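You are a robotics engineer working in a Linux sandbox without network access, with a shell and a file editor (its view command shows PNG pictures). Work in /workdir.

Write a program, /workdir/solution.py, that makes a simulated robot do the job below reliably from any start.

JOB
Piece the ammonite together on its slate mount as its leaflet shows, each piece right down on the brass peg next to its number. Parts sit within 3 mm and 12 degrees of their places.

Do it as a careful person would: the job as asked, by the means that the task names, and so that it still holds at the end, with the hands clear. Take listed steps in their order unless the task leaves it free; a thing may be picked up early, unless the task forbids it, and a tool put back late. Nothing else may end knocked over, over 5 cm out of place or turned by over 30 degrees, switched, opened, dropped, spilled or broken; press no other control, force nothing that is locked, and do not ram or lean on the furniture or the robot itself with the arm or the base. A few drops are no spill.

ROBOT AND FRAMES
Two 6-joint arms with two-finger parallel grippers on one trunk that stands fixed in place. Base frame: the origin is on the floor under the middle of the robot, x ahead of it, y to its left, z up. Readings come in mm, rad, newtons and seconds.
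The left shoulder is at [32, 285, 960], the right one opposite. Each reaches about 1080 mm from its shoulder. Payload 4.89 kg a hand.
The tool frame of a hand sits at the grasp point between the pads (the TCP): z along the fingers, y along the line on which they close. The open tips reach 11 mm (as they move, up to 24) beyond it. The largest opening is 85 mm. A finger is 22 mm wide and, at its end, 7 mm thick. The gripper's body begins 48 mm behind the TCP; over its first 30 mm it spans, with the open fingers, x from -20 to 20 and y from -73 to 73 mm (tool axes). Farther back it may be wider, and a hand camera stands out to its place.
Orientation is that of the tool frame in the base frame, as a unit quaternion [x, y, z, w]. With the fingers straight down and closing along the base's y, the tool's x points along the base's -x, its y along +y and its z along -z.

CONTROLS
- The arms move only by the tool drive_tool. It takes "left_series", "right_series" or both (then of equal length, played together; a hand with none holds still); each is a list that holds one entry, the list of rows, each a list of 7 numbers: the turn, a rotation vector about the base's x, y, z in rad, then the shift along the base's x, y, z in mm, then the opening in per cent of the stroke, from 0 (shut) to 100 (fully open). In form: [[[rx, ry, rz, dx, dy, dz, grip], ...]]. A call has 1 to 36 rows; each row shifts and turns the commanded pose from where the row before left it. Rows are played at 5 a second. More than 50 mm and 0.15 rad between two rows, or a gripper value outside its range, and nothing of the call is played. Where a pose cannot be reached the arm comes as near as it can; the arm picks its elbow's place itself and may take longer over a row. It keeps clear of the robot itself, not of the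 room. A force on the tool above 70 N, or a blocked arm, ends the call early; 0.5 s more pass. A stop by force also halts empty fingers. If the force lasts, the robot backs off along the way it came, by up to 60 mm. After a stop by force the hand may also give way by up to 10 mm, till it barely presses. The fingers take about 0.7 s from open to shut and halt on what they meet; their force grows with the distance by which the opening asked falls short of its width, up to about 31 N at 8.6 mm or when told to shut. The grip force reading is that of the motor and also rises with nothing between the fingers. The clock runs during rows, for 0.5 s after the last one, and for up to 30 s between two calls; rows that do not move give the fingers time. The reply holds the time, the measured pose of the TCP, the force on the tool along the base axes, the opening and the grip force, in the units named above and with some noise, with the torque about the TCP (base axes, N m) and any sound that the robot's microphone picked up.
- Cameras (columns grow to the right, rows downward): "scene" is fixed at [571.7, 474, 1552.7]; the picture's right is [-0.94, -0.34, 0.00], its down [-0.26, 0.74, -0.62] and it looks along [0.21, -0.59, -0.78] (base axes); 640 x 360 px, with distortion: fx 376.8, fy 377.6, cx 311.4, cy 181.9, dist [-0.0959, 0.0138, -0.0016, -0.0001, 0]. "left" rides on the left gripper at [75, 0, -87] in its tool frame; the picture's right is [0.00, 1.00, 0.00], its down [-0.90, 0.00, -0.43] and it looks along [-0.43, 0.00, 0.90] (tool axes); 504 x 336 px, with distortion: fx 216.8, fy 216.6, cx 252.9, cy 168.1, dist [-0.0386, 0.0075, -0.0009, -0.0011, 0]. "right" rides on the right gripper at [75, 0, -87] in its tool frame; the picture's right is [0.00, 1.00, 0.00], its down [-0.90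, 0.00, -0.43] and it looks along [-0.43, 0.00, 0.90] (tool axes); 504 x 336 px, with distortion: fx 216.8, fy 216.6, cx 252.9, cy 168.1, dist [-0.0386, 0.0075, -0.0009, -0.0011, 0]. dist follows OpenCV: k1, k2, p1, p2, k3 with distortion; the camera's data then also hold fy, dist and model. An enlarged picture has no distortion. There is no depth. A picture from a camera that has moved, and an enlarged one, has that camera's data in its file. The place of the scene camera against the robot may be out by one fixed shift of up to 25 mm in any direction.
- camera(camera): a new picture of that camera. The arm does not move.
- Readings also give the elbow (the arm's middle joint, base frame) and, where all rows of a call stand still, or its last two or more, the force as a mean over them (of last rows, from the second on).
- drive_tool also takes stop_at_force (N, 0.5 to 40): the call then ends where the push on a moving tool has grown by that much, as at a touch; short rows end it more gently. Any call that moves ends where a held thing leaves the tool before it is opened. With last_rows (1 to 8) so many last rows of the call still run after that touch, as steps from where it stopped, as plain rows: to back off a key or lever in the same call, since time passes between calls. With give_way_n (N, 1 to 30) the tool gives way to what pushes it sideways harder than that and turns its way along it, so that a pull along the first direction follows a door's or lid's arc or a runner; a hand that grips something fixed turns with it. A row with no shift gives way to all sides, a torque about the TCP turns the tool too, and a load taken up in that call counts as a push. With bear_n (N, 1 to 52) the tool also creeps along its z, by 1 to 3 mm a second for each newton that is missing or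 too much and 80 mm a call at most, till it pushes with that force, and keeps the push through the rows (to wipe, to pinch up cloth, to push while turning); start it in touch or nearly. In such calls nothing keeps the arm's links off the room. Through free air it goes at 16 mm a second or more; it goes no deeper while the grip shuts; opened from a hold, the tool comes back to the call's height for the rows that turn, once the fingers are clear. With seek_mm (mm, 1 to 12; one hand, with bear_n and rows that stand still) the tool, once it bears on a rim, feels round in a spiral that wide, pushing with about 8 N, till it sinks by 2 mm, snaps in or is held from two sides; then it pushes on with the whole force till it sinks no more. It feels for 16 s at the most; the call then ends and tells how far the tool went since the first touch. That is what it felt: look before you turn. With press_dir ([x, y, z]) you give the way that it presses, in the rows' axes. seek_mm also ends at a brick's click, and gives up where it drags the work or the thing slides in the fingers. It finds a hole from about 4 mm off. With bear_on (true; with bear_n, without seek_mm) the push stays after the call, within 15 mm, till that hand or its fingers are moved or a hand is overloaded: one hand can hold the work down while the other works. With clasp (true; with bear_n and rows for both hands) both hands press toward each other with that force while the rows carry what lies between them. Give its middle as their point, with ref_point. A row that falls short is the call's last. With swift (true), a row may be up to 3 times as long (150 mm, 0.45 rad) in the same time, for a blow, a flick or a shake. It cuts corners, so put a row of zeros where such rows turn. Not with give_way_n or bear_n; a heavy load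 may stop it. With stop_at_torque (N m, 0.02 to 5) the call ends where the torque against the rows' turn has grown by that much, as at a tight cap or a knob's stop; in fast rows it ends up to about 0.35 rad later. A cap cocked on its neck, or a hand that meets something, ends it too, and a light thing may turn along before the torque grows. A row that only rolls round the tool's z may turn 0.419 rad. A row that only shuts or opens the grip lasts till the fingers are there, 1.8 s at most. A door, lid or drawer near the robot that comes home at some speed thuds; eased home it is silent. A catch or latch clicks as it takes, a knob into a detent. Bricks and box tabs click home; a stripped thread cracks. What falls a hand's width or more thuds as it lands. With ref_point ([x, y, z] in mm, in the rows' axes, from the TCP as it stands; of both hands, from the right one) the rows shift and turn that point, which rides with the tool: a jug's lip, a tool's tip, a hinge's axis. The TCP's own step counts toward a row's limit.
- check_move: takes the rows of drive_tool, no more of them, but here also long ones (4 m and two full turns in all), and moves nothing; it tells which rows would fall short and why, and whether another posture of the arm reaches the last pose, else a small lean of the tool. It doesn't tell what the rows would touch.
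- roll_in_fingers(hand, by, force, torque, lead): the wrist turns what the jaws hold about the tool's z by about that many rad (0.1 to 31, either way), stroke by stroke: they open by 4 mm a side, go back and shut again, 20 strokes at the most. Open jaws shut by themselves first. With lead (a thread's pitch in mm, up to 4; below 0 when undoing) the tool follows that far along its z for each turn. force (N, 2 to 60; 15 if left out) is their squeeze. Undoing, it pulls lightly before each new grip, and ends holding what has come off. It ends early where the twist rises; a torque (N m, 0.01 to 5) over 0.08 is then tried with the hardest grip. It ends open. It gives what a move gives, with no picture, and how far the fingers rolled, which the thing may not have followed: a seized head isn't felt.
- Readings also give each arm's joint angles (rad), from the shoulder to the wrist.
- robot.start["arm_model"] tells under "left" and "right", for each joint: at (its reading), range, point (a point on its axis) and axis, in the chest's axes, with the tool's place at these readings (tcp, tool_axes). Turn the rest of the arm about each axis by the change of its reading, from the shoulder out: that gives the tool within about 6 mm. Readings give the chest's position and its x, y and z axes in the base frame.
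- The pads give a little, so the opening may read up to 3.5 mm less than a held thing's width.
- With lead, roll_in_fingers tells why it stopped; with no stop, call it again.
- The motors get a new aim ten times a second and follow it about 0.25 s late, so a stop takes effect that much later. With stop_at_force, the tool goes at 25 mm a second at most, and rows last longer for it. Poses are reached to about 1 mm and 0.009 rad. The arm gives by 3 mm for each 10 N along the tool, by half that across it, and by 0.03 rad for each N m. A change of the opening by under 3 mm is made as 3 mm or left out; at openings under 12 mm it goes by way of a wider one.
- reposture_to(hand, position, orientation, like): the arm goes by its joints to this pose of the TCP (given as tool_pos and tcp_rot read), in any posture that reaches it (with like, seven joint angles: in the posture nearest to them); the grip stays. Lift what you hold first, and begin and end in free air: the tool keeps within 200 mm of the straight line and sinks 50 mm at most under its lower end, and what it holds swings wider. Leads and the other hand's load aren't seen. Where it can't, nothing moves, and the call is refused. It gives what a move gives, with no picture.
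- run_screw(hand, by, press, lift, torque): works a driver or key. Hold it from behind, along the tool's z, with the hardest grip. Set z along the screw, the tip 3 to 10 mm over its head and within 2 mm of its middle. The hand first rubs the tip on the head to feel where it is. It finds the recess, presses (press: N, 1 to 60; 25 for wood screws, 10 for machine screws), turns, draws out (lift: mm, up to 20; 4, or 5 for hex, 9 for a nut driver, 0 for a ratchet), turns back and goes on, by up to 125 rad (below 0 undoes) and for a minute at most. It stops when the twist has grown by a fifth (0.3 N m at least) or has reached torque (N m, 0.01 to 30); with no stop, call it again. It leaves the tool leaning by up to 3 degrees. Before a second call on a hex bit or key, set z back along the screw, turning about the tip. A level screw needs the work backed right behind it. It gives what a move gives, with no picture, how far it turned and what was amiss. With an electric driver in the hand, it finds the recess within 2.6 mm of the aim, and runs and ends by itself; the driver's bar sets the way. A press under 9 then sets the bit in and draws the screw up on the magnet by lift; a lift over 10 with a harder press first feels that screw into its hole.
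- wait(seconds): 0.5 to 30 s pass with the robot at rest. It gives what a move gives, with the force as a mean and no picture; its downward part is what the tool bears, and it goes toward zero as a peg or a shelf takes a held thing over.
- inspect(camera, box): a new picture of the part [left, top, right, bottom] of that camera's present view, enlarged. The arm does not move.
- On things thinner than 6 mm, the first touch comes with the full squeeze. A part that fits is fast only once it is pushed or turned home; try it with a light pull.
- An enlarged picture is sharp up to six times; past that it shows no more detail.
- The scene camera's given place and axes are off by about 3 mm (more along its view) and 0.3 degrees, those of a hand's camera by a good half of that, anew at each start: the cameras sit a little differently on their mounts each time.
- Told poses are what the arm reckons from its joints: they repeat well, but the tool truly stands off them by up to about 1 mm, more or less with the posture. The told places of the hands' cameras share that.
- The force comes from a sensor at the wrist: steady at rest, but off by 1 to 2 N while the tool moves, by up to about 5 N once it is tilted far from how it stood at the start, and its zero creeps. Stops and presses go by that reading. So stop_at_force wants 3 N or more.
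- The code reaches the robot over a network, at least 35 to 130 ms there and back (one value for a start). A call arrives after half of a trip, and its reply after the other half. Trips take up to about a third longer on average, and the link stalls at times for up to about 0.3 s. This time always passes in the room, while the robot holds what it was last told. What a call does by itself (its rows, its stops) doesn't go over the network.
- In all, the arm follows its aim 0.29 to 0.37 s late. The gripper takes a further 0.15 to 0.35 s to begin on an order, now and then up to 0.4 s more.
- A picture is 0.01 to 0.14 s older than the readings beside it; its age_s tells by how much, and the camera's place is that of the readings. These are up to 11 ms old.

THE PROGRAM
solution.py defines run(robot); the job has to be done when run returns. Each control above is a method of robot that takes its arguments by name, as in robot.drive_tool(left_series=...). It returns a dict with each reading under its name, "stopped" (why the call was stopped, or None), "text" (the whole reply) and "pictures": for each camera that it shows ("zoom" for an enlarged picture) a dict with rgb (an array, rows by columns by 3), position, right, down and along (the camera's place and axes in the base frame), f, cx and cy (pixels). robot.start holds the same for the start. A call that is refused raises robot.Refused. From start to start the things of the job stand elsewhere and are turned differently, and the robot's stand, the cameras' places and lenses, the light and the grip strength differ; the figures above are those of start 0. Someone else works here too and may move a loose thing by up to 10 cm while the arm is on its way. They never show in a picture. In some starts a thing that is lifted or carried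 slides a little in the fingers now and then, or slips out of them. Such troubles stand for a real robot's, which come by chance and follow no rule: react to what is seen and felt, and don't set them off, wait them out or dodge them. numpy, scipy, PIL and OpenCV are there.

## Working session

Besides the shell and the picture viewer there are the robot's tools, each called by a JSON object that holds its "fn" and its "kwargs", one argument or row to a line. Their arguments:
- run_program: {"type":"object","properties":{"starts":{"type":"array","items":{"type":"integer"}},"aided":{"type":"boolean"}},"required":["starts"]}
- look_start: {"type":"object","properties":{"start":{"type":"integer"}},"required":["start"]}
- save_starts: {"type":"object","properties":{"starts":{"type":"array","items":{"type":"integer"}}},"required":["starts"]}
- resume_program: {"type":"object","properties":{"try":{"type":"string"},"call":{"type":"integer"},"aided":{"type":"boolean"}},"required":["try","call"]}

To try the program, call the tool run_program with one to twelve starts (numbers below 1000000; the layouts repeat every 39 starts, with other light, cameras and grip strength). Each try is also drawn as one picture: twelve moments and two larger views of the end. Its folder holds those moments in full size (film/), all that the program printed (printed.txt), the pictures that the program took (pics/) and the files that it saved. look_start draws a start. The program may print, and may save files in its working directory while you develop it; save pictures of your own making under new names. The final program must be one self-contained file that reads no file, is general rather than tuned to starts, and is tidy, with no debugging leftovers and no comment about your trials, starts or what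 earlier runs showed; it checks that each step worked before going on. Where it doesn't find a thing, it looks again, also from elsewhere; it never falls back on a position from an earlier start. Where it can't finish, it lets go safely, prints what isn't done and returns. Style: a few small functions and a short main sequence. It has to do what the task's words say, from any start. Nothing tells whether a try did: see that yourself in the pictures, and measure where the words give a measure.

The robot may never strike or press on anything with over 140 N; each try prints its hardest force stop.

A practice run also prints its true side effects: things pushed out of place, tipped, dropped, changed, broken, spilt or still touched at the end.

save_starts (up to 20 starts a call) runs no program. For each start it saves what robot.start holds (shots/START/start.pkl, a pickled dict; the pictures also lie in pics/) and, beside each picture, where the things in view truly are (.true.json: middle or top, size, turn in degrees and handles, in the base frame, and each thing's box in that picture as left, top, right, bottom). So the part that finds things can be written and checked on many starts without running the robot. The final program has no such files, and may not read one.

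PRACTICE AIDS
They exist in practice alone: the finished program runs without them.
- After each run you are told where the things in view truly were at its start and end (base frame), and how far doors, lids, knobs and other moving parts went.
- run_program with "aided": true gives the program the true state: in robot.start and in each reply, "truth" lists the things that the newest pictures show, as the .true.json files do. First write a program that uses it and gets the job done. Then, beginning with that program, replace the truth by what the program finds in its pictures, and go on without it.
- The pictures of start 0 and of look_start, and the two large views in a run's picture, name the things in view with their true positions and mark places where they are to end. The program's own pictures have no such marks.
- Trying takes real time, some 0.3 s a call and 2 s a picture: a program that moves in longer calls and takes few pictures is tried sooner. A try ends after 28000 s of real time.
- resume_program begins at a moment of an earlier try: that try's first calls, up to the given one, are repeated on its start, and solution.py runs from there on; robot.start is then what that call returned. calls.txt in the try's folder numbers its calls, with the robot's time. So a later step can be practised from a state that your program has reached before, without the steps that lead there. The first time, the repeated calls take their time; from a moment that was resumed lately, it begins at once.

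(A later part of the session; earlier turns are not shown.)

```bash
cd /workdir && cat src/e_look.py src/f_job.py
```

```text
# ---------------------------------------------------------------- looking round

AHEAD = np.array([830.0, 0, 760])
TILE = 150
MOUNT_SLACK = (10, 10, 0.05, 0.001, 0.001, 0.1)
SEATED = (2.5, np.radians(10))


class Lookout:
    """Keeps the scene up to date with the hands' cameras. Only one arm is over the table at a time."""

    def __init__(self, robot):
        self.arms = [Arm(robot, side) for side in ("left", "right")]
        self.scene = Scene()

    def use(self, arm):
        if arm is not self.arm:
            self.arm.park()
        self.arm = arm

    def use_arm_for(self, point):
        """Change arms if a point is too far on the other one's side."""
        if point[1] * self.arm.sign < -120 and not self.arm.holding:
            self.use(self.arms[int(point[1] < 0)])

    def look(self, target, yaw, tilt, distance, reach):
        """Enlarged picture of what is within reach of a target, or None if the arm cannot get it in view."""
        tool = self.arm.gaze(target, yaw, tilt, distance)
        if not self.arm.slide(tool if self.scene.mount is None else self.scene.aloft(tool)):
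            raise Setback(f"the {self.arm.side} arm was stopped: {self.arm.stopped}")
        return self.arm.zoom(target, reach)

    def find_mount(self):
        """Look for the mount from several places until its printed lines match."""
        around = AHEAD if self.scene.mount is None else self.scene.mount[:3, 3]
        marks = self.scene.marks()
        for centre in around + [[0, 0, 0], [-80, 130, 0], [-80, -130, 0], [100, 0, 0]]:
            self.use_arm_for(centre)
            view = self.look(centre + [40, 0, 0], 0, 0.45, 300, 300)
            for rise in (0, -20, 20, -40, 40) if view else ():
                guess = spot_mount(view, centre + [0, 0, rise], marks)
                mount, (lines, _) = track(view, marks, guess, (10, 10, 10, 0.01, 0.01, 0.1), (5, 3, 2, 1))
                print("mount", mount[:3, 3].round(1), lines, _, len(marks[0][0]))  #DBG
                if lines > 0.4 * len(marks[0][0]):
                    self.scene.mount = mount
                    return
        raise Setback("the mount was not found")

    def calibrate_camera(self):
        """Learn how the hand's camera sits by looking at the bare mount from five sides; False if it has gone."""
        arm, marks, target = self.arm, printed_marks(0), carry(self.scene.mount, [0, -15, 0])
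        views, mounts = [], []
        for yaw, tilt in np.radians([(-80, 40), (-40, 10), (0, 45), (40, 10), (80, 40)]):
            view = self.look(target, heading(target - arm.root) + yaw, tilt, 210, 110)
            mount, (lines, _) = track(view, marks, self.scene.mount, (9, 9, 9, 0.03, 0.03, 0.1), (7, 4, 2.5, 1.5, 1, 0.6))
            if lines < 0.4 * len(marks[0][0]):
                return False
            views.append(view)
            mounts.append(mount)
        arm.correction, self.scene.mount = calibrate(views, mounts)
        arm.slate_level = self.scene.mount[2, 3]
        slate = carry(self.scene.mount, polar(np.arange(40, 90, 5)[:, None], np.arange(60) * np.pi / 30))
        arm.slate_warmth = np.nanmedian([warmth(view.colours(view.project(slate))) for view in views])
        print("calibrated", arm.side, arm.correction[:3, 3].round(2), self.scene.mount[:3, 3].round(2), arm.slate_warmth)  #DBG
        return True

    def check_mount(self, point, reach):
        """Measure the mount anew round a point."""
        guess = pose((*self.scene.mount[:2, 3], self.arm.slate_level), (0, 0, heading(self.scene.mount[:3, 0])))
        mount, found = track(self.arm.zoom(point, reach), self.scene.marks(), guess, MOUNT_SLACK, (3, 2, 1, 0.6))
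        print("  mount", np.array(found), (carry(mount @ inv(self.scene.mount), point) - point).round(2))  #DBG
        if sum(found) < 40:
            self.arm.go(self.scene.aloft(raised(self.arm.tool, 50)))
            self.find_mount()
            raise Setback("the mount was not where it had been")
        self.scene.mount = mount

    def search(self, numbers, tiles, yaw=0.0):
        """Read the labels on one tile after another; True once these pieces are known."""
        for tile in tiles:
            target = tile[:3, 3] + [0, 0, 28]
            self.use_arm_for(target)
            view = self.look(target, yaw, 0.3 + max(0, target[0] - 850) / 900, 290, 95)
            self.scene.note(read_labels(view, tile, 88) if view else {})
            if all(number in self.scene.loose for number in numbers):
                return True
        return False

    def survey(self):
        """Find the mount, calibrate both cameras on it, and find the pieces round it."""
        for arm in self.arms:
            arm.park()
        self.find_mount()
        for arm in self.arms:
            self.use(arm)
            if not self.calibrate_camera():
                self.find_mount()
                if not self.calibrate_camera():
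                    raise Setback("the mount could not be measured")
        self.scene.add_table(carry(self.scene.mount, SLATE_CORNERS))
        steps = [(x * (-1) ** row, y) for row, y in enumerate(np.arange(-2.5, 3)) for x in np.arange(-1.5, 2)]
        self.search(NUMBERS, map(self.scene.on_table, self.scene.mount[:2, 3] + TILE * np.array(steps)))
        print("survey", sorted(self.scene.loose))  #DBG

    def circle(self, number, centre, reach):
        """Pictures of a spot from all round, and what in them speaks for a stray piece."""
        self.use_arm_for(centre)
        arm, views, evidence = self.arm, [], []
        arm.opening = STROKE
        for yaw, tilt in np.radians([(-120, 45), (-60, 50), (0, 50), (0, 10), (60, 50), (120, 45)]):
            view = self.look(centre, heading(centre - arm.root) + yaw, tilt, 230, reach)
            if view:
                bodies = self.scene.bodies(number) + [carry(arm.tool, finger) for finger in fingers(STROKE)]
                views.append(view)
                evidence.append(stray_stone(view, arm.slate_warmth, self.scene.mount, bodies))
        return views, evidence

    def search_outline(self, number, near):
        """Look for a piece that may have tipped over or lie against something; True if it is found."""
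        centre, score = self.scene.on_table(near)[:3, 3] + [0, 0, 25], 0
        for reach, spread in ((130, 110), (60, 20)):
            views, evidence = self.circle(number, centre, reach)
            across, floor = np.arange(-spread, spread + 1, 3), self.scene.on_table(near)[2, 3]
            places = block(centre[0] + across, centre[1] + across, floor + np.arange(7, 50, 3))
            centre, score = spot_stray(views, evidence, number, places) if len(views) > 2 else (centre, 0)
            print("  stray", number, centre.round(), round(score, 2), len(views))  #DBG
            if score < 0.2:
                return False
        if not self.search([number], [self.scene.ground(centre)]):
            self.scene.loose[number] = fit_outline(views, evidence, number, centre)
            self.scene.unread.add(number)
            print("  STRAY", number, self.scene.loose[number][:3, 3].round(), "up", self.scene.loose[number][2, :3].round(2))  #DBG
        return True

    def find_piece(self, number):
        """Search ever farther from where a piece was last, and from another side if that fails."""
        centre = self.scene.mount[:3, 3]
        near = self.scene.lost.get(number, centre)
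        places = near[:2] + TILE * np.array(sorted(product(range(-3, 4), range(-6, 7)), key=norm))
        places = places[(np.abs(places - centre[:2]) < [340, 560]).all(1)]
        if not (self.search([number], [self.scene.ground(near), *map(self.scene.on_table, places[:9])])
                or self.search_outline(number, near)
                or self.search([number], map(self.scene.on_table, places + 40), yaw=0.5)
                or any(self.search_outline(number, place) for place in places[1:9])):
            raise GivingUp(f"piece {number} was not found")

    def is_seated(self, number):
        place = self.scene.mount @ seat(number)
        piece = measure_piece(self.arm, number, place, by_end=False)
        print("  RESULT", number, *(["none"] if piece is None else ((inv(place) @ piece)[:3, 3].round(2), np.degrees(turn_of(inv(place) @ piece)).round(1))))  #DBG
        return piece is not None and np.less(apart(piece, place), SEATED).all()

    def take_stock(self):
        """Look over the mount, from more than one side if need be, and see which pieces sit on their pegs."""
        scene = self.scene
        unseen = scene.fitted | (set(scene.missing()[:1]) - set(scene.loose))
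        centre = scene.mount[:3, 3]
        self.use_arm_for(centre)
        for yaw in (0, 1.2, -1.2):
            self.look(centre + polar(45, yaw), yaw, 0.5, 220, 125)
            self.check_mount(centre, 125)
            seated = set(filter(self.is_seated, unseen))
            scene.fitted |= seated
            unseen = unseen - seated
            if not unseen:
                break
        for number in unseen & scene.fitted:
            scene.lose(number, scene.mount @ seat(number))


# ---------------------------------------------------------------- the job

SQUEEZE = 7
BESIDE = pose((1, 2, 0))
MOST_STEPS = 24


class Job(Lookout):
    """Moves the pieces. While one is handled, grip is the tool's pose in the frame of that piece."""

    grip = None

    def held_pose(self):
        return self.arm.tool @ inv(self.grip)

    def sight(self, number, hold, exactly):
        """On the way down to a piece, see that it is still where it was and that the grasp still fits."""
        arm, scene = self.arm, self.scene
        expected = scene.loose[number]
        scene.lose(number, expected)
        view = arm.zoom(expected[:3, 3] + [0, 0, 25], 80)
        scene.note(read_labels(view, scene.ground(expected[:3, 3]), 85) if view else {})
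        piece = scene.loose.get(number)
        if piece is None or apart(piece, expected)[0] > 8 or not scene.opening_for(arm, number, hold, piece):
            print("  MOVED", number, None if piece is None else (piece - expected)[:3, 3].round())  #DBG
            return False
        if exactly:
            arm.go(standing_off(piece @ hold.tool, number), stop_at_force=8)
            exact = measure_piece(arm, number, piece)
            if exact is None or apart(exact, piece)[0] > 4:
                print("  MOVED LATE", number, None if exact is None else (exact - piece)[:3, 3].round())  #DBG
                arm.go(scene.aloft(arm.tool))
                return False
            print("  exact", (inv(piece) @ exact)[:3, 3].round(1), exact[:3, 3].round(1), np.degrees(lean_of(exact)).round(1))  #DBG
            scene.loose[number] = exact
        return True

    def approach(self, number):
        """Bring an open hand over a piece; returns the grasp, and where the piece has to go first if it does."""
        scene = self.scene
        for _ in range(5):
            just_found = number not in scene.loose
            if just_found:
                self.find_piece(number)
            arm, hold, stop = scene.plan(self.arms, number)
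            print("plan", number, arm.side, describe(number, hold), None if stop is None else (stop[:3, 3].round(), stop[2, :3].round(1)), self.arm.reply["clock"])  #DBG
            self.use(arm)
            arm.opening = scene.opening_for(arm, number, hold, scene.loose[number])
            arm.go(scene.aloft(standing_off(scene.loose[number] @ hold.tool, number)))
            if (just_found and stop is not None) or self.sight(number, hold, exactly=stop is None):
                return hold, stop
        raise Setback(f"piece {number} could not be approached")

    def pick(self, number, hold):
        arm, piece = self.arm, self.scene.loose[number]
        tool = piece @ hold.tool
        self.grip = hold.tool
        if apart(arm.tool, standing_off(tool, number))[0] > 5:
            arm.go(standing_off(tool, number), stop_at_force=8)
        if arm.slide(tool, step=5, stop_at_force=6):
            arm.grip(hold.width - SQUEEZE)
        print("  gripped", arm.width, hold.width, arm.holding, arm.reply[arm.side + "_force"], str(arm.stopped)[:60])  #DBG
        if not arm.holding or abs(arm.width - hold.width) > 6:
            self.scene.failed_grasps.append(tool)
            self.release(number, piece, max(0, hold.width + 10 - arm.width))
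            raise Setback(f"the fingers missed piece {number}")
        arm.go(raised(arm.tool, 6), step=3)

    def check_grip(self, number):
        """Measure anew how a piece sits in the fingers; returns its pose."""
        piece = measure_piece(self.arm, number, self.held_pose()) if self.arm.holding else None
        if piece is None:
            raise Setback(f"piece {number} is not seen in the fingers")
        change = inv(self.held_pose()) @ piece  #DBG
        print("  in hand", change[:3, 3].round(2), np.degrees(turn_of(change)).round(1), self.arm.width, self.arm.reply[self.arm.side + "_force"])  #DBG
        self.grip = inv(piece) @ self.arm.tool
        return piece

    def bring(self, number, goal):
        """Carry the held piece to over goal."""
        path = self.scene.flight(self.arm, number, self.grip, goal)
        print("  carry at", round((path[0] @ inv(self.grip))[2, 3] - 740), len(path), self.held_pose()[:3, 3].round(), goal[:3, 3].round())  #DBG
        self.arm.go(path[0], step=20)
        self.arm.follow(path)
        self.arm.confirm(path[-1])

    def release(self, number, piece, gap):
        """Open the fingers by gap and draw them back. The piece counts as lost until it has been seen again."""
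        self.scene.lose(number, piece)
        self.grip = None
        self.arm.grip(self.arm.width + gap)
        self.arm.go(standing_off(self.arm.tool, number), step=8)

    def set_down(self, number, stop):
        self.bring(number, stop)
        self.arm.slide(raised(stop, 8) @ self.grip, step=5, stop_at_force=4)
        if not self.arm.stopped:
            self.arm.slide(raised(stop, -5) @ self.grip, step=2, stop_at_force=4)
        print("  set down", (self.held_pose() - stop)[:3, 3].round(1), str(self.arm.stopped)[:60])  #DBG
        self.release(number, self.held_pose(), 12)
        self.arm.go(self.scene.aloft(self.arm.tool))

    def line_up(self, number):
        """Hold the piece exactly over its peg; returns its place."""
        self.arm.go(raised(self.scene.mount @ seat(number) @ BESIDE, PEG_HEIGHT + 4) @ self.grip, step=5, stop_at_force=6)
        self.arm.settle(raised(self.scene.mount @ seat(number), PEG_HEIGHT + 3) @ self.grip)
        self.check_mount((self.scene.mount @ seat(number))[:3, 3], 70)
        self.check_grip(number)
        place = self.scene.mount @ seat(number)
        self.arm.settle(raised(place, PEG_HEIGHT + 1.5) @ self.grip)
        return place

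    def lower_onto_peg(self, number, early):
        """Lower the held piece onto its peg, to this many mm short of the slate; True if it has gone on."""
        arm, place = self.arm, self.line_up(number)
        arm.slide(raised(place, early - 1.5) @ self.grip, step=2, stop_at_force=6)
        print("  down", (inv(place) @ self.held_pose())[:3, 3].round(2), arm.reply[arm.side + "_force"], str(arm.stopped)[:70])  #DBG
        gap = (self.held_pose() - place)[2, 3]
        if gap > PEG_HEIGHT - 1.5:
            if arm.drive(np.zeros((3, 6)), bear_n=12, seek_mm=3, press_dir=[0, 0, -1]):
                arm.drive(np.zeros((3, 6)), give_way_n=2)
            print("  SEEK", (inv(place) @ self.held_pose())[:3, 3].round(2), arm.reply[arm.side + "_force"], str(arm.stopped)[:90])  #DBG
        elif gap > early + 1:
            arm.slide(raised(place, early - 2.5) @ self.grip, step=2, stop_at_force=10)
            print("  PUSH", (inv(place) @ self.held_pose())[:3, 3].round(2), arm.reply[arm.side + "_force"], str(arm.stopped)[:70])  #DBG
        offset = (inv(place) @ self.check_grip(number))[:3, 3]
        print("  let go at", offset.round(2))  #DBG
        return offset[2] < PEG_HEIGHT - 1.8 and norm(offset[:2]) < 3

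    def insert(self, number, early):
        self.check_grip(number)
        self.bring(number, self.scene.mount @ seat(number) @ ENTRY)
        self.check_grip(number)
        self.check_mount((self.scene.mount @ seat(number))[:3, 3], 70)
        if not any(self.lower_onto_peg(number, early) for _ in range(3)):
            raise Setback(f"piece {number} does not go onto its peg")
        self.release(number, self.held_pose(), RELEASE_GAP + 1)
        if not self.is_seated(number):
            raise Setback(f"piece {number} is not down on its peg")
        self.scene.fitted.add(number)
        self.arm.go(self.scene.aloft(self.arm.tool))

    def move(self, number):
        """Take a piece to its peg, or to a place from which it can be taken there."""
        hold, stop = self.approach(number)
        self.pick(number, hold)
        if stop is None:
            self.insert(number, hold.early)
        else:
            self.set_down(number, stop)

    def let_go(self):
        """Lower what is still held until it rests on something, open the fingers and raise the hand clear."""
        arm = self.arm
        if arm.holding:
            arm.slide(raised(arm.tool, -150), step=4, stop_at_force=4)
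        arm.grip(arm.width + RELEASE_GAP + 1)
        arm.slide(raised(backed(arm.tool, 25), 25), step=10)

    def recover(self, number):
        """Put down what is still held, and find out how things stand."""
        if self.grip is not None and self.arm.holding:
            self.scene.loose[number] = piece = self.held_pose()
            *_, stop = self.scene.any_stop(number, [(self.arm, Grasp(0, self.grip, round(self.arm.width)))], piece)
            self.set_down(number, stop)
        elif self.grip is not None:
            self.release(number, self.held_pose(), RELEASE_GAP + 1)
        self.arm.go(self.scene.aloft(self.arm.tool))
        self.take_stock()

    def assemble(self):
        """Fit the pieces in their order, take stock after each setback, and once more at the end."""
        steps, in_doubt = Counter(), False
        while in_doubt or self.scene.missing():
            number = min(self.scene.missing(), default=None)
            steps[number] += 1
            if steps[number] > MOST_STEPS:
                raise GivingUp("too many setbacks")
            try:
                if in_doubt:
                    self.recover(number)
                    in_doubt = False
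                else:
                    self.move(number)
                    in_doubt = not self.scene.missing()
            except Setback as setback:
                print(f"Setback: {setback}")
                in_doubt = True


def describe(number, hold):  #DBG
    tip = carry(hold.tool, [0, 0, fingertip(hold.width)])  #DBG
    angles = np.degrees([np.arctan2(hold.tool[2, 0], -hold.tool[2, 2]), np.arcsin(hold.tool[2, 1]), heading(hold.tool[:3, 1])])  #DBG
    return "%.1f(p%.0f c%.0f y%.0f l%.2f e%d w%d)" % (hold.cost, *angles, tip[2] / height(number), hold.early, hold.width)  #DBG
#DBG
#DBG
def run(robot):
    job = Job(robot)
    try:
        job.survey()
        job.assemble()
        print("All pieces are on their pegs.")
    except (Setback, GivingUp, robot.Refused) as trouble:
        print(f"Not done ({trouble}); pieces not fitted: {job.scene.missing()}")
        job.let_go()
    job.arm.park()
    print("CLOCK", job.arm.reply["clock"])  #DBG
```

```bash
cd /workdir && cat dev/t16.py; echo -----; cat dev/t13.py; echo -----; cat dev/t4.py; echo -----; cat dev/t5.py; echo ----; cat dev/ed.py; echo ----; cat dev/brief.sh; echo ----; cat dev/log.py; echo ---; cat dev/t17.py
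```

```text
import sys; sys.path.insert(0,'/workdir/dev')
from io_ import load
from t4 import *
import glob,os
rows=[]
for run in sys.argv[1:]:
    S=scene(int(run.split('start')[-1]))
    fs=sorted(glob.glob(run+'/pics/*zoom.png'),key=lambda f:int(os.path.basename(f).split('_')[0]))[11:35]
    for f in fs:
        v=View(load(f))
        if v.camera[2,3]<990: continue
        c=v.camera[:3,3]; d=v.camera[:3,:3]@[*((np.array([252,168])-v.centre)/v.focal),1]; at=c+d*(768-c[2])/d[2]; frame=pose((*at[:2],740))
        for number in NUMBERS:
            marks=piece_marks(number)
            for guess in spot_labels(v,number,frame,88):
                piece,(ink,rim)=track(v,marks,guess,PIECE_SLACK,(1.5,1,.6,.5))
                ok=number in S.loose and np.less(apart(piece,S.loose[number]),(7,.3)).all()
                near=[k for k,p in S.loose.items() if apart(piece,p)[0]<14]
                rows.append((run[-7:],f[-12:-9],number,ok,round(ink/len(marks[0][0]),2),rim,near,piece[:3,3].round()))
pickle.dump(rows,open('/tmp/rows%s.pkl'%os.getpid(),'wb'))
-----
import sys; sys.path.insert(0,'/workdir/dev')
from io_ import load,mont
from sol import *
import glob
def dbg(f,at,reach=85,numbers=NUMBERS):
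    v=View(load(f)); frame=pose(at)
    for number in numbers:
        marks=piece_marks(number)
        for guess in spot_labels(v,number,frame,reach):
            piece,(ink,rim)=track(v,marks,guess,PIECE_SLACK,(1.5,1,.6,.5))
            if ink>0.6*len(marks[0][0]): print(number,piece[:3,3].round(),round(np.degrees(heading(piece[:3,0]))),ink,len(marks[0][0]),rim,len(marks[1][0]),round((ink+2*rim)*label_radius(number)),np.degrees(lean_of(piece)).round())
    print('read',{k:p[:3,3].round() for k,p in read_labels(v,frame,reach).items()})
if __name__=='__main__':
    dbg(sys.argv[1],[*map(float,sys.argv[2:5])])
-----
import sys; sys.path.insert(0,'/workdir/dev')
import pickle,time,os
os.chdir('/workdir')
from sol import *
from reach import layout
class R: start=pickle.load(open('/workdir/shots/3/start.pkl','rb'))
arms=[Arm(R,s) for s in('left','right')]
def scene(s):
    m,_,P=layout(s); S=Scene(); S.mount=pose([*m['centre'][:2],758],(0,0,np.radians(m['yaw'])))@pose((-8,15,0))
    S.loose={k:S.on_table(t['centre'])@spin(np.radians(t['yaw']))@pose((1,-.8,0)) for k,t in P.items()}
    S.add_table(np.vstack([carry(S.mount,SLATE_CORNERS),[p[:3,3] for p in S.loose.values()]])); return S
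-----
from t4 import *
for s in map(int,sys.argv[1:]):
    S=scene(s); out=[]; mx=0; lv=[]
    for k in NUMBERS:
        S.fitted=set(range(1,k))
        if k not in S.loose: continue
        for i in range(4):
            t=time.time()
            try: a,h,st=S.plan(arms,k)
            except Setback as e: out.append(f'{k}:FAIL {time.time()-t:.0f}s'); break
            a.tool=S.loose[k]@h.tool; a.width=h.width
            path=S.flight(a,k,h.tool,S.mount@seat(k)@ENTRY if st is None else st)
            worst=max(a.posture(p)[0] for p in path); roll=max(abs(a.posture(p)[1]) for p in path)
            if worst>808 or roll>FULL_ROLL: out.append(f'{k}:REACH {worst:.0f} {np.degrees(roll):.0f}')
            if st is None:
                lv.append(round((path[0]@inv(h.tool))[2,3]-758))
                if h.cost>3.3: out.append(f'{k}:seat {describe(k,h)}')
                break
            out.append(f'{k}:{describe(k,h)} {apart(st,S.loose[k])[0]:.0f}mm {time.time()-t:.0f}s'); S.loose[k]=st
        else: out.append('LOOP')
        del S.loose[k]
    print(s,lv,' | '.join(out),flush=True)
----
def edit(p,*pairs):
    p='/workdir/src/'+p; s=open(p).read()
    for a,b in pairs:
        assert s.count(a)==1,(s.count(a),a)
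        s=s.replace(a,b)
    open(p,'w').write(s)
def swap(p,first,last,new):
    p='/workdir/src/'+p; s=open(p).read(); a=s.index(first); b=s.index(last,a) if last else len(s)
    open(p,'w').write(s[:a]+new+s[b:])
----
for d in "$@"; do echo "== $d"; grep -E "survey|Setback|MOVED|stray|STRAY|SEEK|PUSH|array|Not d" $d/log.txt | sed 's/stopped in row//; s/; the commanded.*//; s/array//g; s/the .* hand did not get where it was sent//' | tr -s ' ' | cut -c1-110; done
----


import builtins
def print(*a):
    with open('log.txt','a') as f: builtins.print(*a,file=f)
    if str(a[0]).startswith(('All p','Not d','CLOCK')): builtins.print(*a)
---
import sys; sys.path.insert(0,'/workdir/dev')
from io_ import load
from t4 import *
S=scene(5); print(S.mount[:3,3].round(1))
for n in ('133','136','155'):
    v=View(load(f'runs/015_start5/pics/{n}_zoom.png'))
    p=read_labels(v,pose((817,-85,740)),30).get(1)
    m,f=track(v,printed_marks(0),S.mount,(10,10,2,.004,.004,.1),(5,3,2,1))
    print(n,f,m[:3,3].round(1),None if p is None else (p[:3,3].round(1),np.degrees(heading(p[:3,0])).round(),carry(inv(m),p[:3,3]).round(1)))
    if n=='133': P=p
    im=v.rgb[...,::-1].astype(np.uint8).copy()
    for z in (0,-18): cv2.polylines(im,[v.project(carry(m,SLATE_CORNERS+[0,0,z])).astype(np.int32)],True,(0,255,0),1)
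    a=arms[0]
    for f in fingers(29 if n!='155' else 37):
        for q in v.project(carry(v.told@inv(a.mounting),f)): cv2.circle(im,tuple(q.astype(int)),1,(0,0,255),-1)
    cv2.imwrite(f'/tmp/o{n}.png',im)
for h in fetching_grasps(1,P)[:2]:
    for op in (29,37):
        q=carry(inv(S.mount)@P@h.tool,hand_points(op)); low=q[q[:,2]<0]; print(describe(1,h),op,'clear',(low[:,0].min()-133).round(1))
```

```bash
cd /workdir && ls runs; bash dev/brief.sh runs/015_start16 runs/015_start5 | head -150
```

```text
003_start0
004_start0
005_start25
006_start19
006_start25
007_start19
008_start10
008_start16
008_start23
008_start3
009_start25
010_start25
011_start25
012_start25
012_start5
013_start25
014_start0
014_start10
014_start3
014_start7
015_start16
015_start23
015_start5
015_start7
== runs/015_start16
survey [1, 2, 4, 5, 6, 7, 8, 10, 11, 12, 13, 14]
 SEEK [-1.53 0.44 0.51] [1.7, 0.3, 1.0] 3 (right hand): it sank and bears again, or is held from two sides; th
 SEEK [-2.14 0.52 -0.05] [-0.8, -0.6, 1.9] 3 (left hand): it sank and bears again, or is held from two sides; 
 stray 3 [887. -10. 762.] -0.01 6
 stray 3 [848. 35. 786.] -0.13 6
 stray 3 [ 953. -268. 789.] -0.03 6
 stray 3 [914. 185. 753.] -0.02 6
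 stray 3 [1097. 35. 756.] 0.52 3
 stray 3 [1104. 24. 747.] 0.48 3
 STRAY 3 [1098. 18. 758.] up [ 0.18 0.3 -0.93]
Setback: no way to move piece 3
Setback: no way to move piece 3
Setback: no way to move piece 3
Setback: no way to move piece 3
Setback: no way to move piece 3
Setback: no way to move piece 3
Setback: no way to move piece 3
Setback: no way to move piece 3
Setback: no way to move piece 3
Setback: no way to move piece 3
Setback: no way to move piece 3
Setback: no way to move piece 3
Not done (too many setbacks); pieces not fitted: [3, 4, 5, 6, 7, 8, 9, 10, 11, 12, 13, 14]
== runs/015_start5
survey [1, 2, 3, 4, 5, 6, 7, 8, 9, 10, 11, 12, 13, 14]
plan 1 right 0.6(p-0 c0 y174 l0.26 e0 w21) (([ 756., -151., 741.]), ([0., 0., 1.])) 120.7
 MOVED LATE 1 None
 MOVED 1 [61. 65. 0.]
 MOVED 1 [ 0. 1. -0.]
Setback: the fingers missed piece 1
plan 1 right 0.6(p-0 c0 y174 l0.26 e0 w21) (([ 776., -111., 740.]), ([0., 0., 1.])) 209.8
Setback: the fingers missed piece 1
plan 1 left 1.3(p-0 c0 y174 l0.26 e0 w21) (([ 776., -111., 741.]), ([0., 0., 1.])) 252.6
Setback: the fingers missed piece 1
plan 1 left 1.3(p-0 c0 y-6 l0.26 e0 w21) (([ 776., -111., 740.]), ([0., 0., 1.])) 294.3
Setback: the fingers missed piece 1
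plan 1 right 2.5(p-0 c0 y84 l0.19 e0 w34) (([ 776., -111., 739.]), ([0., 0., 1.])) 325.8
 PUSH [-0.87 0.68 -0.92] [2.5, -5.4, 2.3] None
plan 3 right 0.6(p-0 c0 y174 l0.28 e0 w25) (([ 696., -171., 740.]), ([0., 0., 1.])) 445.2
Setback: : 33 (left hand): the held thing left the tool
plan 4 left 2.6(p20 c0 y174 l0.30 e0 w26) (([936., 289., 740.]), ([0., 0., 1.])) 564.1
Setback: : 8 (left hand): the held thing left the tool
 stray 4 [886. 13. 768.] 0.65 6
 stray 4 [887. 14. 768.] 0.64 6
 STRAY 4 [887. 23. 770.] up [ 0.33 -0.94 -0.02]
plan 4 left 2.1(p30 c90 y90 l0.51 e0 w23) (([676., 59., 752.]), ([ 0.3, -0.9, -0. ])) 724.8
 stray 4 [676. 51. 750.] 0.48 6
 stray 4 [674. 49. 750.] 0.47 6
 STRAY 4 [675. 59. 751.] up [ 0.33 -0.94 0.01]
plan 4 left 1.1(p20 c90 y90 l0.51 e0 w23) (([676., 59., 752.]), ([ 0.3, -0.9, -0. ])) 862.5
 stray 4 [677. 50. 750.] 0.48 6
 stray 4 [675. 48. 750.] 0.48 6
 STRAY 4 [676. 59. 752.] up [ 0.34 -0.94 -0.01]
plan 4 left 1.1(p-49 c-90 y-119 l0.51 e0 w23) (([676., 59., 752.]), ([ 0.3, -0.9, -0. ])) 996.0
 stray 4 [677. 48. 750.] 0.48 6
 stray 4 [675. 49. 750.] 0.48 6
 STRAY 4 [676. 59. 751.] up [ 0.33 -0.94 0.01]
plan 4 left 1.1(p20 c90 y90 l0.51 e0 w23) (([676., 59., 752.]), ([ 0.3, -0.9, -0. ])) 1119.7
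 stray 4 [677. 51. 750.] 0.48 6
 stray 4 [675. 49. 750.] 0.48 6
 STRAY 4 [676. 59. 751.] up [ 0.33 -0.94 0.01]
plan 4 left 1.1(p20 c90 y90 l0.51 e0 w23) (([676., 59., 752.]), ([ 0.3, -0.9, -0. ])) 1252.4
 stray 4 [678. 51. 750.] 0.48 6
 stray 4 [676. 49. 750.] 0.48 6
 STRAY 4 [677. 59. 752.] up [ 0.34 -0.94 -0. ]
plan 4 left 1.0(p-49 c-90 y-119 l0.51 e0 w23) (([676., 59., 752.]), ([ 0.3, -0.9, -0. ])) 1384.3
 stray 4 [677. 51. 750.] 0.48 6
 stray 4 [675. 49. 750.] 0.48 6
 STRAY 4 [676. 59. 751.] up [ 0.32 -0.95 -0. ]
plan 4 left 1.1(p20 c90 y90 l0.51 e0 w23) (([676., 59., 752.]), ([ 0.3, -0.9, -0. ])) 1507.7
 stray 4 [676. 51. 750.] 0.48 6
 stray 4 [674. 49. 750.] 0.48 6
 STRAY 4 [676. 60. 751.] up [ 0.34 -0.94 -0. ]
plan 4 left 1.0(p-49 c-90 y-119 l0.51 e0 w23) (([676., 59., 752.]), ([ 0.3, -0.9, -0. ])) 1639.0
 stray 4 [674. 51. 750.] 0.48 6
 stray 4 [675. 49. 750.] 0.48 6
 STRAY 4 [676. 59. 751.] up [ 0.34 -0.94 0.01]
plan 4 left 1.1(p20 c90 y90 l0.51 e0 w23) (([676., 59., 752.]), ([ 0.3, -0.9, -0. ])) 1761.8
 stray 4 [677. 50. 750.] 0.48 6
 stray 4 [675. 48. 750.] 0.48 6
 STRAY 4 [677. 59. 751.] up [ 0.34 -0.94 0.01]
plan 4 left 1.0(p20 c90 y90 l0.51 e0 w23) (([676., 59., 752.]), ([ 0.3, -0.9, -0. ])) 1892.6
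 stray 4 [675. 51. 750.] 0.49 6
 stray 4 [676. 49. 750.] 0.47 6
 STRAY 4 [677. 59. 752.] up [ 0.33 -0.94 -0.01]
plan 4 left 1.1(p20 c90 y90 l0.51 e0 w23) (([676., 59., 752.]), ([ 0.3, -0.9, -0. ])) 2023.8
 stray 4 [677. 51. 750.] 0.48 6
 stray 4 [675. 49. 750.] 0.48 6
 STRAY 4 [677. 59. 751.] up [ 0.34 -0.94 0. ]
plan 4 left 1.0(p20 c90 y90 l0.51 e0 w23) (([676., 59., 752.]), ([ 0.3, -0.9, -0. ])) 2154.6
 stray 4 [675. 51. 750.] 0.48 6
 stray 4 [676. 49. 750.] 0.47 6
 STRAY 4 [676. 59. 751.] up [ 0.34 -0.94 0. ]
plan 4 left 1.0(p20 c90 y90 l0.51 e0 w23) (([677., 59., 752.]), ([ 0.3, -0.9, -0. ])) 2284.8
 stray 4 [675. 51. 750.] 0.48 6
 stray 4 [676. 49. 750.] 0.47 6
 STRAY 4 [677. 59. 751.] up [ 0.34 -0.94 0. ]
plan 4 left 1.0(p20 c90 y90 l0.51 e0 w23) (([677., 59., 752.]), ([ 0.3, -0.9, -0. ])) 2415.4
 stray 4 [675. 51. 750.] 0.48 6
 stray 4 [676. 49. 750.] 0.48 6
 STRAY 4 [677. 59. 751.] up [ 0.33 -0.94 0.01]
plan 4 left 1.1(p20 c90 y90 l0.51 e0 w23) (([676., 59., 752.]), ([ 0.3, -0.9, -0. ])) 2545.1
 stray 4 [675. 51. 750.] 0.48 6
 stray 4 [676. 49. 750.] 0.47 6
 STRAY 4 [676. 60. 751.] up [ 0.34 -0.94 0. ]
plan 4 left 1.0(p20 c90 y90 l0.51 e0 w23) (([677., 59., 752.]), ([ 0.3, -0.9, -0. ])) 2674.8
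 stray 4 [674. 51. 750.] 0.48 6
 stray 4 [675. 49. 750.] 0.47 6
 STRAY 4 [677. 59. 751.] up [ 0.33 -0.94 -0. ]
plan 4 left 1.1(p20 c90 y90 l0.51 e0 w23) (([677., 59., 752.]), ([ 0.3, -0.9, -0. ])) 2804.4
 stray 4 [678. 51. 750.] 0.48 6
 stray 4 [676. 49. 750.] 0.48 6
 STRAY 4 [678. 59. 751.] up [ 0.33 -0.94 0. ]
plan 4 left 1.1(p20 c90 y90 l0.51 e0 w23) (([677., 59., 752.]), ([ 0.3, -0.9, -0. ])) 2933.4
 stray 4 [675. 51. 750.] 0.48 6
 stray 4 [676. 49. 750.] 0.48 6
 STRAY 4 [677. 59. 752.] up [ 0.35 -0.94 -0.01]
plan 4 left 1.1(p-49 c-90 y-119 l0.51 e0 w23) (([677., 59., 752.]), ([ 0.3, -0.9, -0. ])) 3062.6
 stray 4 [675. 51. 750.] 0.48 6
 stray 4 [676. 49. 750.] 0.47 6
 STRAY 4 [677. 59. 751.] up [ 0.34 -0.94 0.01]
plan 4 left 1.1(p20 c90 y90 l0.51 e0 w23) (([677., 59., 752.]), ([ 0.3, -0.9, -0. ])) 3183.1
 stray 4 [675. 51. 750.] 0.48 6
 stray 4 [676. 49. 750.] 0.47 6
 STRAY 4 [677. 59. 751.] up [ 0.34 -0.94 -0. ]
plan 4 left 1.0(p20 c90 y90 l0.51 e0 w23) (([677., 59., 752.]), ([ 0.3, -0.9, -0. ])) 3312.0
Not done (too many setbacks); pieces not fitted: [4, 5, 6, 7, 8, 9, 10, 11, 12, 13, 14]
```

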